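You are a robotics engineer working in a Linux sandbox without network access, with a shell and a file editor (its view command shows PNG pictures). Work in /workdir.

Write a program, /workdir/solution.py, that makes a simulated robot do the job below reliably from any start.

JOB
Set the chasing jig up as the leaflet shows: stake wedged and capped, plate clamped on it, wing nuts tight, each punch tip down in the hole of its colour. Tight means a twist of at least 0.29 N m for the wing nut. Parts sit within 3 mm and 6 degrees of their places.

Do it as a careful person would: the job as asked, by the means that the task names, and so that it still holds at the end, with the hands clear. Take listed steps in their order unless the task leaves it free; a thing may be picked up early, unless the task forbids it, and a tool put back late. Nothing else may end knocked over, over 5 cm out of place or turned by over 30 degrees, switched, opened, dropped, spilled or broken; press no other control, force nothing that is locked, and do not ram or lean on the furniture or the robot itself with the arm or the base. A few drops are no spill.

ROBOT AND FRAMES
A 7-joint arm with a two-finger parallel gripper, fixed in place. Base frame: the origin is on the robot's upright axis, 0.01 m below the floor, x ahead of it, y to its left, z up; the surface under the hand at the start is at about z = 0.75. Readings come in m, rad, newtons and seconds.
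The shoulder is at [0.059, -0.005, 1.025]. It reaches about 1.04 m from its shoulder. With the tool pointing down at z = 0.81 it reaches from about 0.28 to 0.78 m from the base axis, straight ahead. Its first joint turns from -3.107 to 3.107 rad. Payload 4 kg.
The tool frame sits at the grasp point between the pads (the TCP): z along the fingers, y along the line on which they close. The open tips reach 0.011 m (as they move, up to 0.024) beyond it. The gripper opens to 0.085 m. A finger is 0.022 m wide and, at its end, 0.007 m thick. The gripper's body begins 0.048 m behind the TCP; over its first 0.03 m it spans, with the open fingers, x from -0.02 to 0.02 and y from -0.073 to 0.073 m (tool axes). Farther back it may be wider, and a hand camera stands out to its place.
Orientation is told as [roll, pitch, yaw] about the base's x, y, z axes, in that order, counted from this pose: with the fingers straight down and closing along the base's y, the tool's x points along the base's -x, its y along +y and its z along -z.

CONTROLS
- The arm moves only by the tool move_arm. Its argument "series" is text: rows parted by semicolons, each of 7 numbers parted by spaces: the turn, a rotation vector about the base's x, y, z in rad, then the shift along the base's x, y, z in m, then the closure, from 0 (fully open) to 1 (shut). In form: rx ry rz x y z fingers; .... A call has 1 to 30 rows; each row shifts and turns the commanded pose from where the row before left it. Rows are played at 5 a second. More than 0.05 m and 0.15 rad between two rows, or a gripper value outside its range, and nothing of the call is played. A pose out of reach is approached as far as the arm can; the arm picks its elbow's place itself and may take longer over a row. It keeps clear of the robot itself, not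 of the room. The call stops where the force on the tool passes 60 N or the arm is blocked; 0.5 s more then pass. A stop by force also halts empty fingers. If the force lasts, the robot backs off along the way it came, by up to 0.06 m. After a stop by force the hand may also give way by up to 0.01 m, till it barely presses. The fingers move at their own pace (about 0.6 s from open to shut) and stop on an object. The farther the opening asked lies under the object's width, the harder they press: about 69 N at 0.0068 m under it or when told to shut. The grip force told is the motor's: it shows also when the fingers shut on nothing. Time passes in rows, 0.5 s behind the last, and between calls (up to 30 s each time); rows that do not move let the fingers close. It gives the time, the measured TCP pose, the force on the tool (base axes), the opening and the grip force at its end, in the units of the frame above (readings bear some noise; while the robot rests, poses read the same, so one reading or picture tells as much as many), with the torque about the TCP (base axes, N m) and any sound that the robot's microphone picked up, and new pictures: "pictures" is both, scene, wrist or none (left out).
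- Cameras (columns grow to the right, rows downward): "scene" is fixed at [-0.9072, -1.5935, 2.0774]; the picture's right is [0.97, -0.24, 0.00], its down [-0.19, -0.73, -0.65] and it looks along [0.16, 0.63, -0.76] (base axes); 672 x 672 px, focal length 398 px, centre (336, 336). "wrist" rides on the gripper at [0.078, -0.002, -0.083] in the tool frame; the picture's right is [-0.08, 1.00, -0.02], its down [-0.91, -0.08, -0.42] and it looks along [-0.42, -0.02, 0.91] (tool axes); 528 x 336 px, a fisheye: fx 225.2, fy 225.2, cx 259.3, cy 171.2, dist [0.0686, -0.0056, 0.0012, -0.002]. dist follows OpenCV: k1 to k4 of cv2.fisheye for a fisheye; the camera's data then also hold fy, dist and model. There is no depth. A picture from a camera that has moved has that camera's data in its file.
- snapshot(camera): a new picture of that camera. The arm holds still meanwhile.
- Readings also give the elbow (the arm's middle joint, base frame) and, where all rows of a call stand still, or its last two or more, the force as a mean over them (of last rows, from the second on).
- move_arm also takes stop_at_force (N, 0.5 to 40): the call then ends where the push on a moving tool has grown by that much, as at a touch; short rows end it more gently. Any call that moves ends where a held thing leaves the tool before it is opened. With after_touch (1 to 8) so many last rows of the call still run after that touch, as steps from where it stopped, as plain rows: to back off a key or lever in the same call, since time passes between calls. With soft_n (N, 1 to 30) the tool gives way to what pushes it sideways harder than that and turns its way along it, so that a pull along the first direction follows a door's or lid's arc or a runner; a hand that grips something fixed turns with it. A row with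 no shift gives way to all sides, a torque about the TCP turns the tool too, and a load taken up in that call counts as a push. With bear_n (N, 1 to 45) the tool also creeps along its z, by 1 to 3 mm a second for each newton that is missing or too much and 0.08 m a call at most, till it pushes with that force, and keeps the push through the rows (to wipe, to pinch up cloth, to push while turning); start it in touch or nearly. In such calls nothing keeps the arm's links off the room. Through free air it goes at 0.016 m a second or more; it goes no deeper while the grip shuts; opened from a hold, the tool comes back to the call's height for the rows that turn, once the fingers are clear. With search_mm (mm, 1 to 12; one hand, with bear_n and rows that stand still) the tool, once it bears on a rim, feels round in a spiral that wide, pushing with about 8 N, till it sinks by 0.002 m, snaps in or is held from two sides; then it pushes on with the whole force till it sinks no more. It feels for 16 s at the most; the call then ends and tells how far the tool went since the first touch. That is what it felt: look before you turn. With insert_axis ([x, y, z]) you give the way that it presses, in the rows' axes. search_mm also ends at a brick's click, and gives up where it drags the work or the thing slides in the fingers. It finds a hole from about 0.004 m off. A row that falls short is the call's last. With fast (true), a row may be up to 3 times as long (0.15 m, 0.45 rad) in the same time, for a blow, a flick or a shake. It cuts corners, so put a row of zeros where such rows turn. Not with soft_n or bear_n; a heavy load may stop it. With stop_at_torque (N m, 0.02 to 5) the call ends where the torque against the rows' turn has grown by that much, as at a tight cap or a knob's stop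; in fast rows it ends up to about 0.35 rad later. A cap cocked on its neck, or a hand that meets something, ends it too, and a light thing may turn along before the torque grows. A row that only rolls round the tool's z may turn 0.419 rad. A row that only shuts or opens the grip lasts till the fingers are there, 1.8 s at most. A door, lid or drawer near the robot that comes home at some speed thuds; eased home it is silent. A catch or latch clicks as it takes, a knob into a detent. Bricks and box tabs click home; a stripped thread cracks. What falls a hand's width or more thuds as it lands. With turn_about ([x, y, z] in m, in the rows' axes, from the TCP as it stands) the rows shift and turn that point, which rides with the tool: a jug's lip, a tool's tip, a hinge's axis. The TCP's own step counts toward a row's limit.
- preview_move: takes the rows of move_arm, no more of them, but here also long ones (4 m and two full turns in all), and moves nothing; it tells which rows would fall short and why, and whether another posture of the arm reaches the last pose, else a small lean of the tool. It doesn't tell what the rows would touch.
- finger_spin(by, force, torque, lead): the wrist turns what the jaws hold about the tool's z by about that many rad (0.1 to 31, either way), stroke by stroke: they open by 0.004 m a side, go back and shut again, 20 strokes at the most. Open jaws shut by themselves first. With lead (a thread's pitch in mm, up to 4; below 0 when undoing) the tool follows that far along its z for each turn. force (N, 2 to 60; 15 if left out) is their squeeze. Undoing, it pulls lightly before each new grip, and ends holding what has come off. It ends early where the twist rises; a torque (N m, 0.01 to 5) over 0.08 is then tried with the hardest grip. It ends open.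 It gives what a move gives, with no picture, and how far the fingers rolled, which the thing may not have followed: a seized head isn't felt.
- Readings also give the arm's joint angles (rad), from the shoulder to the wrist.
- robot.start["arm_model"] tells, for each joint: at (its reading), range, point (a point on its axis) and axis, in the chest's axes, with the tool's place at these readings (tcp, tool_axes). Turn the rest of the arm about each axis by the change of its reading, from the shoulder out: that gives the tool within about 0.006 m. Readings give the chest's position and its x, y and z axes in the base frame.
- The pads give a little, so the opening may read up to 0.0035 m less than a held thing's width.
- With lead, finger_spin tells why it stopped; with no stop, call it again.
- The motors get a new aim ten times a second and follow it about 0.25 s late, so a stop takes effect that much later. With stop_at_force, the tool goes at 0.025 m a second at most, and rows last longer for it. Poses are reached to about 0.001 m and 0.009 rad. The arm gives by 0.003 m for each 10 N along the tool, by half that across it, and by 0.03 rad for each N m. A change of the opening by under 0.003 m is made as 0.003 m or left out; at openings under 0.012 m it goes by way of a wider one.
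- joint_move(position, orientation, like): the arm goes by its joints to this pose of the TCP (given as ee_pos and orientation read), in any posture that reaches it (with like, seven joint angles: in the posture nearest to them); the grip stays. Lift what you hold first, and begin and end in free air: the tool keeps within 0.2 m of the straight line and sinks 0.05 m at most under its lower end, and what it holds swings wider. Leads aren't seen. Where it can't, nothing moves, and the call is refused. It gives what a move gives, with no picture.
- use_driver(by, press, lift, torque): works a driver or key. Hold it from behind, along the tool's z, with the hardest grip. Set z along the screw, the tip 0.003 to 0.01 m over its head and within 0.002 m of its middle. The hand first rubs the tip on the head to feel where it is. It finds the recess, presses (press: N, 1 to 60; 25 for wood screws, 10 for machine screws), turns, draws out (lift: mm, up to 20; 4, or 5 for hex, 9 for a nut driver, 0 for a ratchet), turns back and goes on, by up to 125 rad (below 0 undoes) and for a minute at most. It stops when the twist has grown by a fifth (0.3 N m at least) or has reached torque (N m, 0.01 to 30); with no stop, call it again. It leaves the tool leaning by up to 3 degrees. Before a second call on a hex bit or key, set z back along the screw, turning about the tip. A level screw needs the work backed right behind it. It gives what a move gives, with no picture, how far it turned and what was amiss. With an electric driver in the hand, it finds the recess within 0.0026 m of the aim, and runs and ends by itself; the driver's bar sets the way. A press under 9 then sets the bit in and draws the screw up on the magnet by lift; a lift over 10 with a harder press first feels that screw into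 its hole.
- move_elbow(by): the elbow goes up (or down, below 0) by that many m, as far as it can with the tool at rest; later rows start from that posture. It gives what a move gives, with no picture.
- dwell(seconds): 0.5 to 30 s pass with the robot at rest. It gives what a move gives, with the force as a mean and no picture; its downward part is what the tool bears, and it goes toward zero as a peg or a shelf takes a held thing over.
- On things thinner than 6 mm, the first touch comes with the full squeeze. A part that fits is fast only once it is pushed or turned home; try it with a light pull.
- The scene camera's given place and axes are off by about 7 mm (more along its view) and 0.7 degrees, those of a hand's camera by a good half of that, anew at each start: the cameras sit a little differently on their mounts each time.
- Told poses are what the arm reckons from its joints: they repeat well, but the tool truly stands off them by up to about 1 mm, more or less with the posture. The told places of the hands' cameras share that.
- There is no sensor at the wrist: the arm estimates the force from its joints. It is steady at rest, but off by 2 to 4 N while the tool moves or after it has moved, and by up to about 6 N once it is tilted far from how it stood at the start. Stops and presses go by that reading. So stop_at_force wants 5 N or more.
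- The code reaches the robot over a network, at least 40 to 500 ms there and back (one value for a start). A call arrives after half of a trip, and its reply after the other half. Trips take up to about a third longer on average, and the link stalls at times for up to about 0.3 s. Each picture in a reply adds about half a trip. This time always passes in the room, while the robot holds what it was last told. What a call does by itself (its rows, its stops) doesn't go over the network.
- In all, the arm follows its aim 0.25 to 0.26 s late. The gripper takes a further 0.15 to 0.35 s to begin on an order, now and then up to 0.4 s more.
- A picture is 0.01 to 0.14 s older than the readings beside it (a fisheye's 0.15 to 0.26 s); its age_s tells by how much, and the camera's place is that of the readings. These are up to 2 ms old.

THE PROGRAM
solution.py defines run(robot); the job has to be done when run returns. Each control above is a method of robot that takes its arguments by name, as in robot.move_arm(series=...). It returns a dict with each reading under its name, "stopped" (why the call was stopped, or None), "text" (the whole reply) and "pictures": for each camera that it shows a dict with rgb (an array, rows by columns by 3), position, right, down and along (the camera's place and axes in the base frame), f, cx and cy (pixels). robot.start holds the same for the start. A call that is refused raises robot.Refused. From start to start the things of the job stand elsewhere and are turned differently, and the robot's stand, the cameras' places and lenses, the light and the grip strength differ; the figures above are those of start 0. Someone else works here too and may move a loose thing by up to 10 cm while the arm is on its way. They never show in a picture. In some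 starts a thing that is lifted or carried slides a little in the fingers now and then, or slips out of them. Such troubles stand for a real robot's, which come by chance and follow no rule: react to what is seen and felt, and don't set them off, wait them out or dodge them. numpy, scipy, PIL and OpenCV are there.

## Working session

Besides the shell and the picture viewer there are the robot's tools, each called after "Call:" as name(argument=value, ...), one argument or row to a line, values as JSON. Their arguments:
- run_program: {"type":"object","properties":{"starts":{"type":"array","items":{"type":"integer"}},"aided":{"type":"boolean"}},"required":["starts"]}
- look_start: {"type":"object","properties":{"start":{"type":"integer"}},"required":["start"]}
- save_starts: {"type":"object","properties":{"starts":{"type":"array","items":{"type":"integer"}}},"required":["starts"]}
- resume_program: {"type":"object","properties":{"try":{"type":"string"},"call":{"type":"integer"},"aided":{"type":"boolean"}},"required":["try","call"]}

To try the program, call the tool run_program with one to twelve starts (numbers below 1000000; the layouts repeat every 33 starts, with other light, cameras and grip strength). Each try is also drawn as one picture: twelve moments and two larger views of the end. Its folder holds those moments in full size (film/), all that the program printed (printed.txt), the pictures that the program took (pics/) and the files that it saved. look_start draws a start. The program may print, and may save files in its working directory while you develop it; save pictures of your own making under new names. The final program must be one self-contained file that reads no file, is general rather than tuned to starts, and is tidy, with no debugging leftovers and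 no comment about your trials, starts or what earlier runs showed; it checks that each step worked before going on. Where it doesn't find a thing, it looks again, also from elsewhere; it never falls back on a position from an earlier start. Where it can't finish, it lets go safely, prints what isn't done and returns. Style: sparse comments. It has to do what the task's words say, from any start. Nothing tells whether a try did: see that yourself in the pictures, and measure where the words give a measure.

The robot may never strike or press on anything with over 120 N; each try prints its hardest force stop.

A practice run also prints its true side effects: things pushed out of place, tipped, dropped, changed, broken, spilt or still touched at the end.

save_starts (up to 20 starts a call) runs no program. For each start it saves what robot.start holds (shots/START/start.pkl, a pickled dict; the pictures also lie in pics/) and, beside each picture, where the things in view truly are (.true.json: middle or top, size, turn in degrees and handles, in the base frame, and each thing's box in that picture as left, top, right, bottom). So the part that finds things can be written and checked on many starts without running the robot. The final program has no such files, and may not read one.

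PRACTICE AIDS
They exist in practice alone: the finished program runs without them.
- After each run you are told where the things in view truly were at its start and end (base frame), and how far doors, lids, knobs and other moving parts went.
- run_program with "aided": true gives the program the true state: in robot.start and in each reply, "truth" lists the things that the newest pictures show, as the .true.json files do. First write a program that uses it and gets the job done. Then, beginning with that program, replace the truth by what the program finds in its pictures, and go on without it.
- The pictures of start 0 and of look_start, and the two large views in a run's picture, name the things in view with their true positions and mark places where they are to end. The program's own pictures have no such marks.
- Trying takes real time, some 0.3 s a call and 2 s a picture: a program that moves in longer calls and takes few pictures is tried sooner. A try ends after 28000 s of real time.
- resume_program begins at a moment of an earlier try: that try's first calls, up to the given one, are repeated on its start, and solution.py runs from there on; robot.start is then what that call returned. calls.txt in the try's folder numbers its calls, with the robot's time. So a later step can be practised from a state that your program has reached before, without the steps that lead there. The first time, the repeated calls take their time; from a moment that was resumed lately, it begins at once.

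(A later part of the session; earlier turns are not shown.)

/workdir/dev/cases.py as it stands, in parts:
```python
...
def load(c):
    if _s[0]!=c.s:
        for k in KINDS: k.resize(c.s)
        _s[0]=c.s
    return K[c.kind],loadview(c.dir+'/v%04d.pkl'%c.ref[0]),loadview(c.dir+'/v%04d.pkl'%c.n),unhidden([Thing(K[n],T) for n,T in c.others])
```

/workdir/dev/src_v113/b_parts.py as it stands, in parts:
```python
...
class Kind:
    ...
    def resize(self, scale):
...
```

View /workdir/pics/s3131.png

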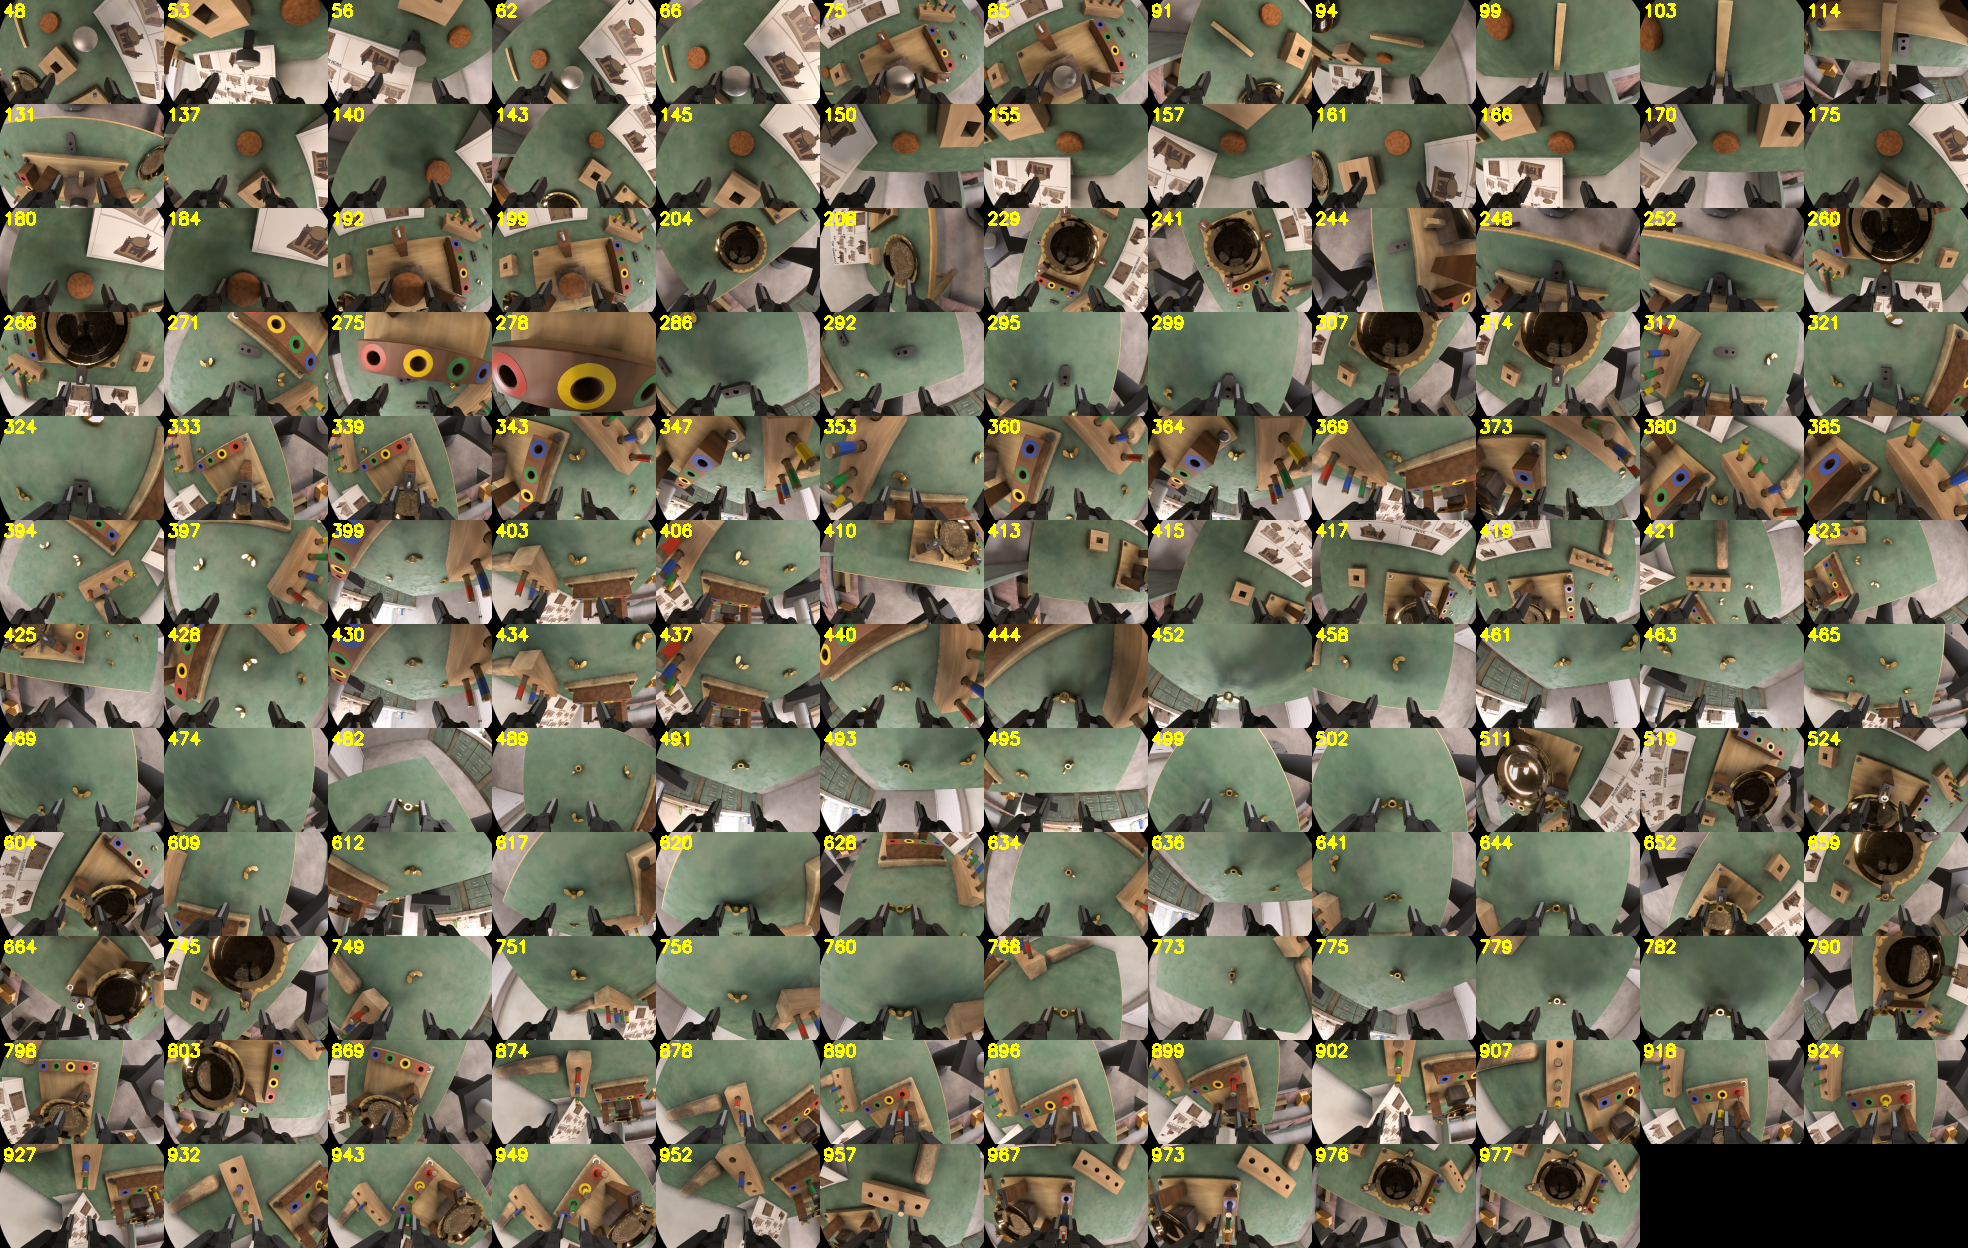

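View /workdir/pics/s3139.png

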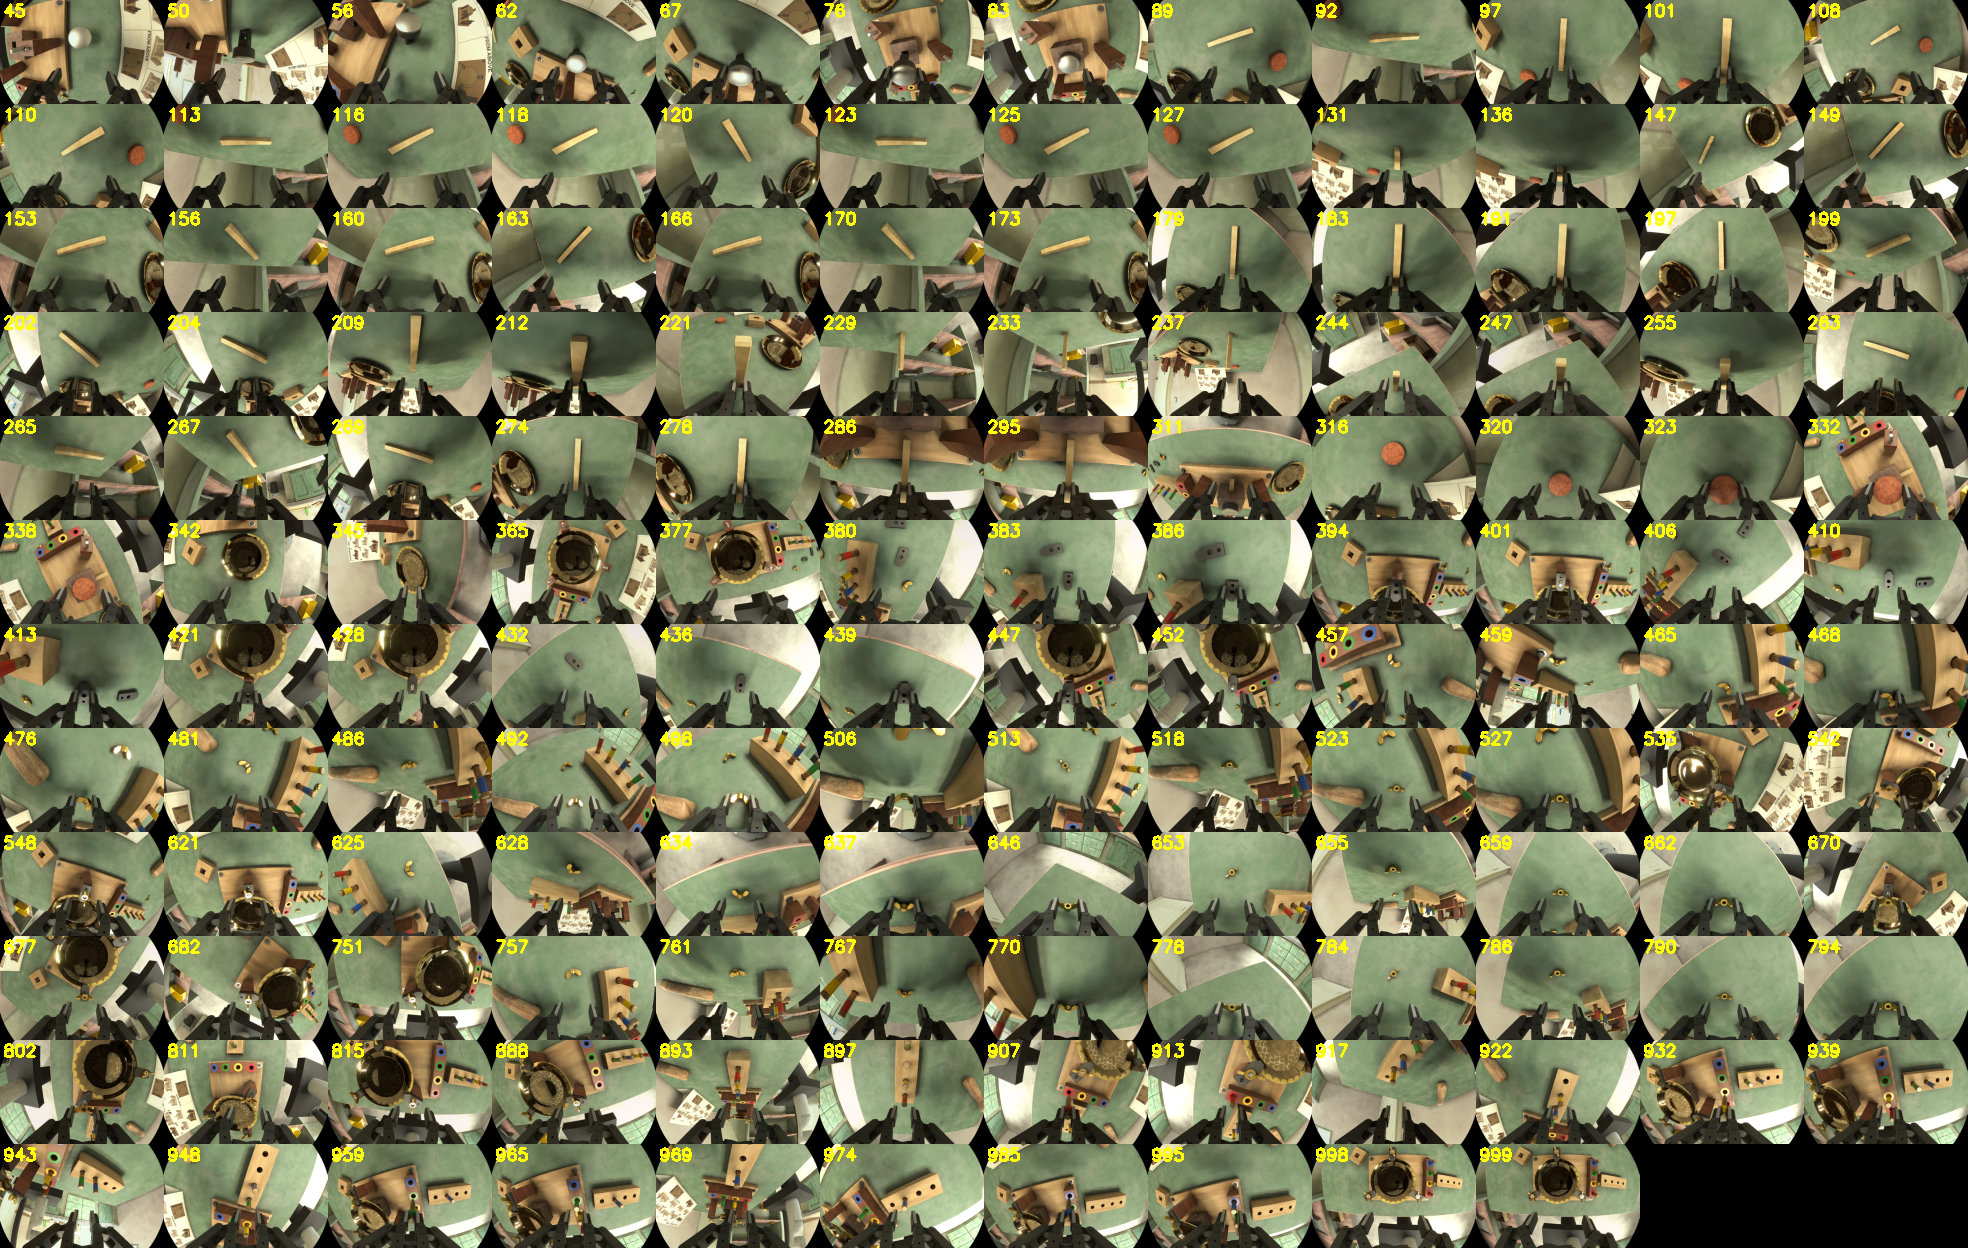

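```bash
cd /workdir && python3 - <<'E'
import glob,cv2,numpy as np,json
Z={3131:.739,3132:.739,3133:.738,3134:.733,3135:.750,3136:.743,3137:.733,3138:.734,3139:.741,3140:.747,3141:.737,3142:.734}
I=[]
for s,z in Z.items():
    d='runs/113_start%d'%s
    F=sorted(glob.glob(d+'/pics/*_wrist.json'),key=lambda f:int(f.split('/')[-1].split('_')[0]))
    G=np.array([cv2.imread(f[:-4]+'png',0) for f in F[1:17]])
    fingers=(G.max(0)<105); fingers[:215]=0; fingers[300:]=0; fingers[:,:100]=0; fingers[:,430:]=0
    last=-9; ev=[]
    for i,f in enumerate(F):
        if i<17 or i>=len(F)-2: continue
        j=json.load(open(f)); a=np.radians(12); ray=np.cos(a)*np.array(j['along'])-np.sin(a)*np.array(j['down'])
        dist=(j['position'][2]-z)/-ray[2]
        if ray[2]<-.93 and (abs(dist-.27)<.011 or abs(dist-.325)<.016) and (cv2.imread(f[:-4]+'png',0)[fingers]<110).mean()>.93:
            if i-last>2:
                ev.append(f.split('/')[-1][:-11])
                for g in (F[i-1],f):
                    im=cv2.resize(cv2.imread(g[:-4]+'png'),None,fx=.42,fy=.42,interpolation=cv2.INTER_AREA)
                    cv2.putText(im,'%d:%s'%(s,g.split('/')[-1][:-11]),(3,14),0,.45,(0,255,255),1); I.append(im)
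            last=i
    print(s,ev)
while len(I)%8: I.append(0*I[0])
cv2.imwrite('pics/searches113.png',np.vstack([np.hstack(I[i:i+8]) for i in range(0,len(I),8)]))
E
```

```text
3131 ['143', '192', '229', '394', '410']
3132 ['137', '212', '424', '597', '679']
3133 ['363', '655']
3134 ['191', '502']
3135 ['048', '090', '193']
3136 ['213', '312']
3137 ['256']
3138 ['191']
3139 ['108', '147', '365']
3140 ['182', '317', '543', '675']
3141 ['185', '433', '446', '458', '626']
3142 ['189', '217']
```

View /workdir/pics/searches113.png

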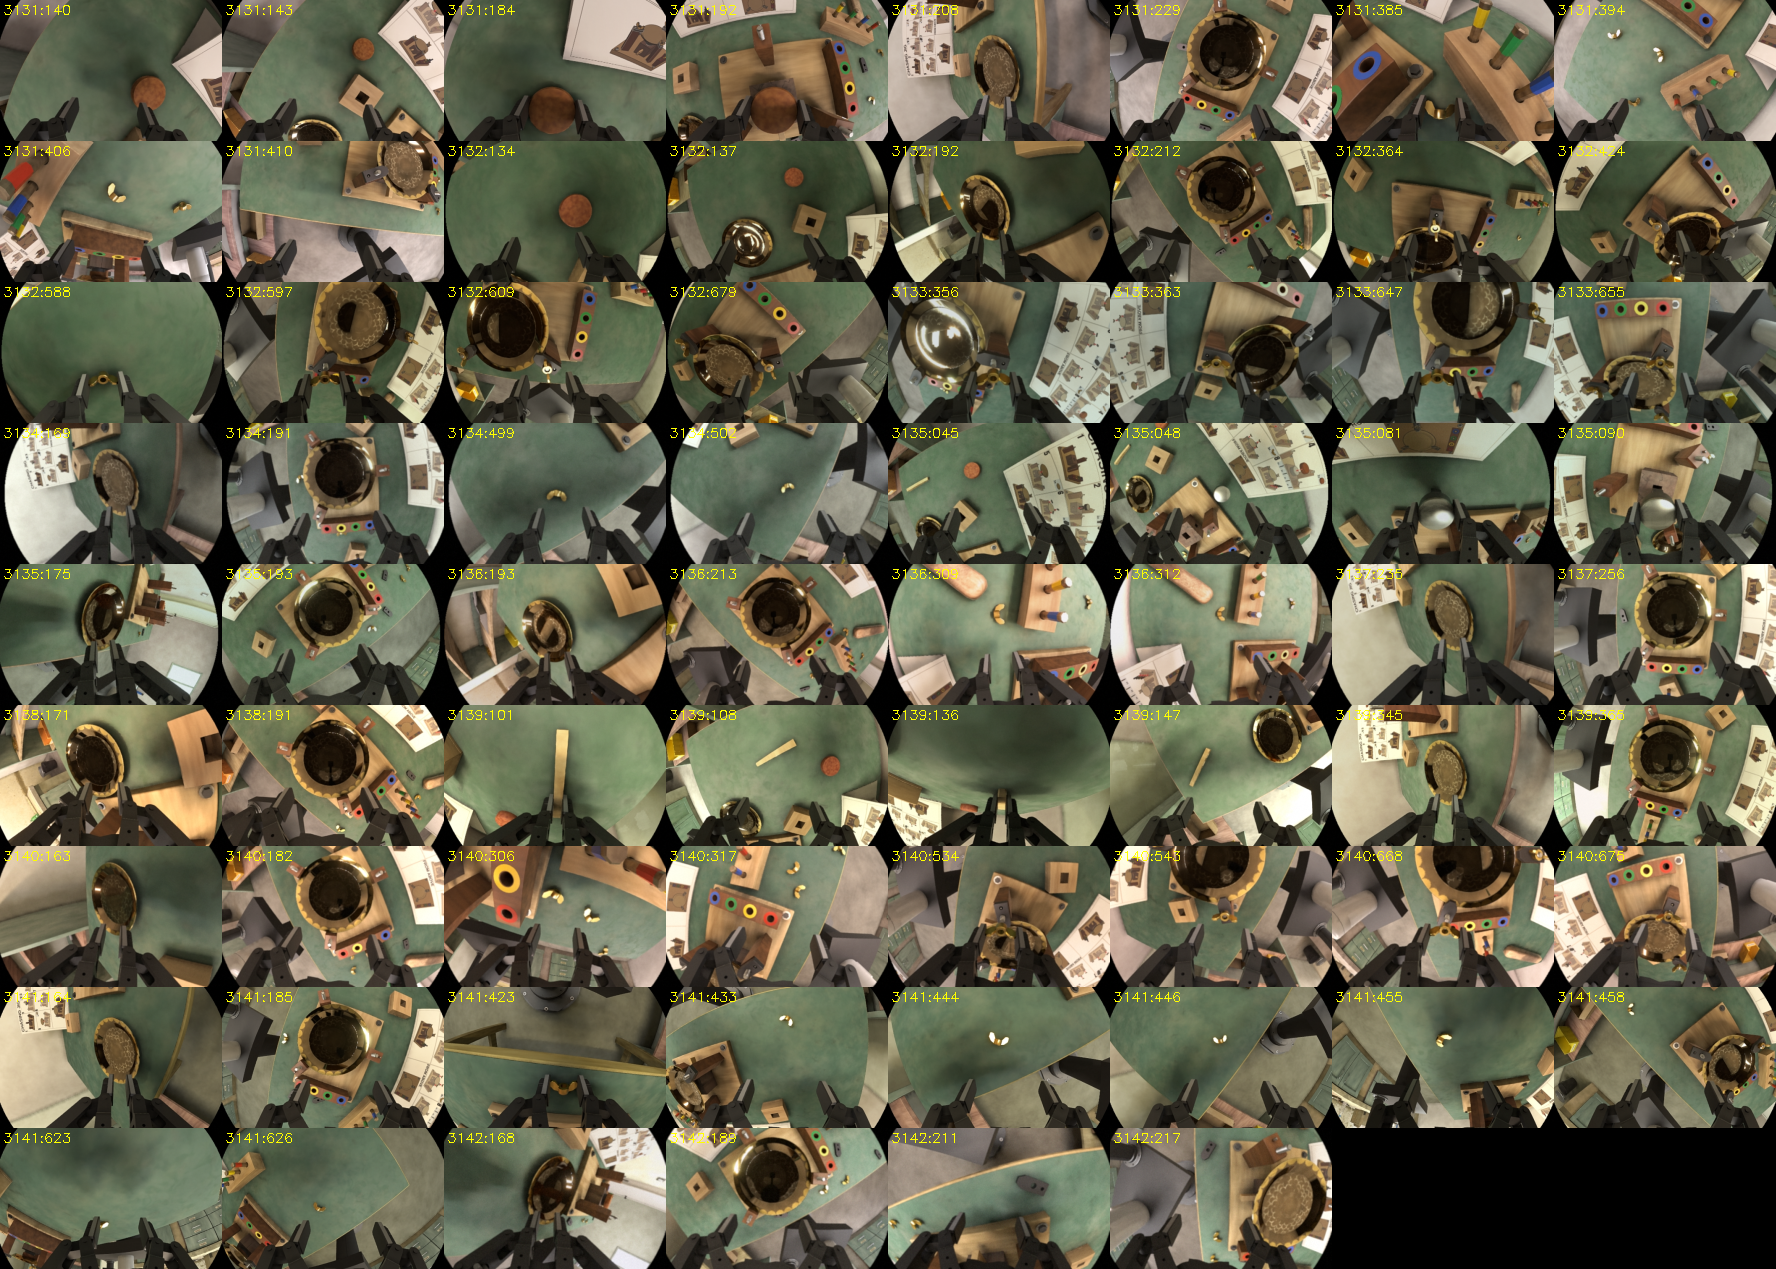

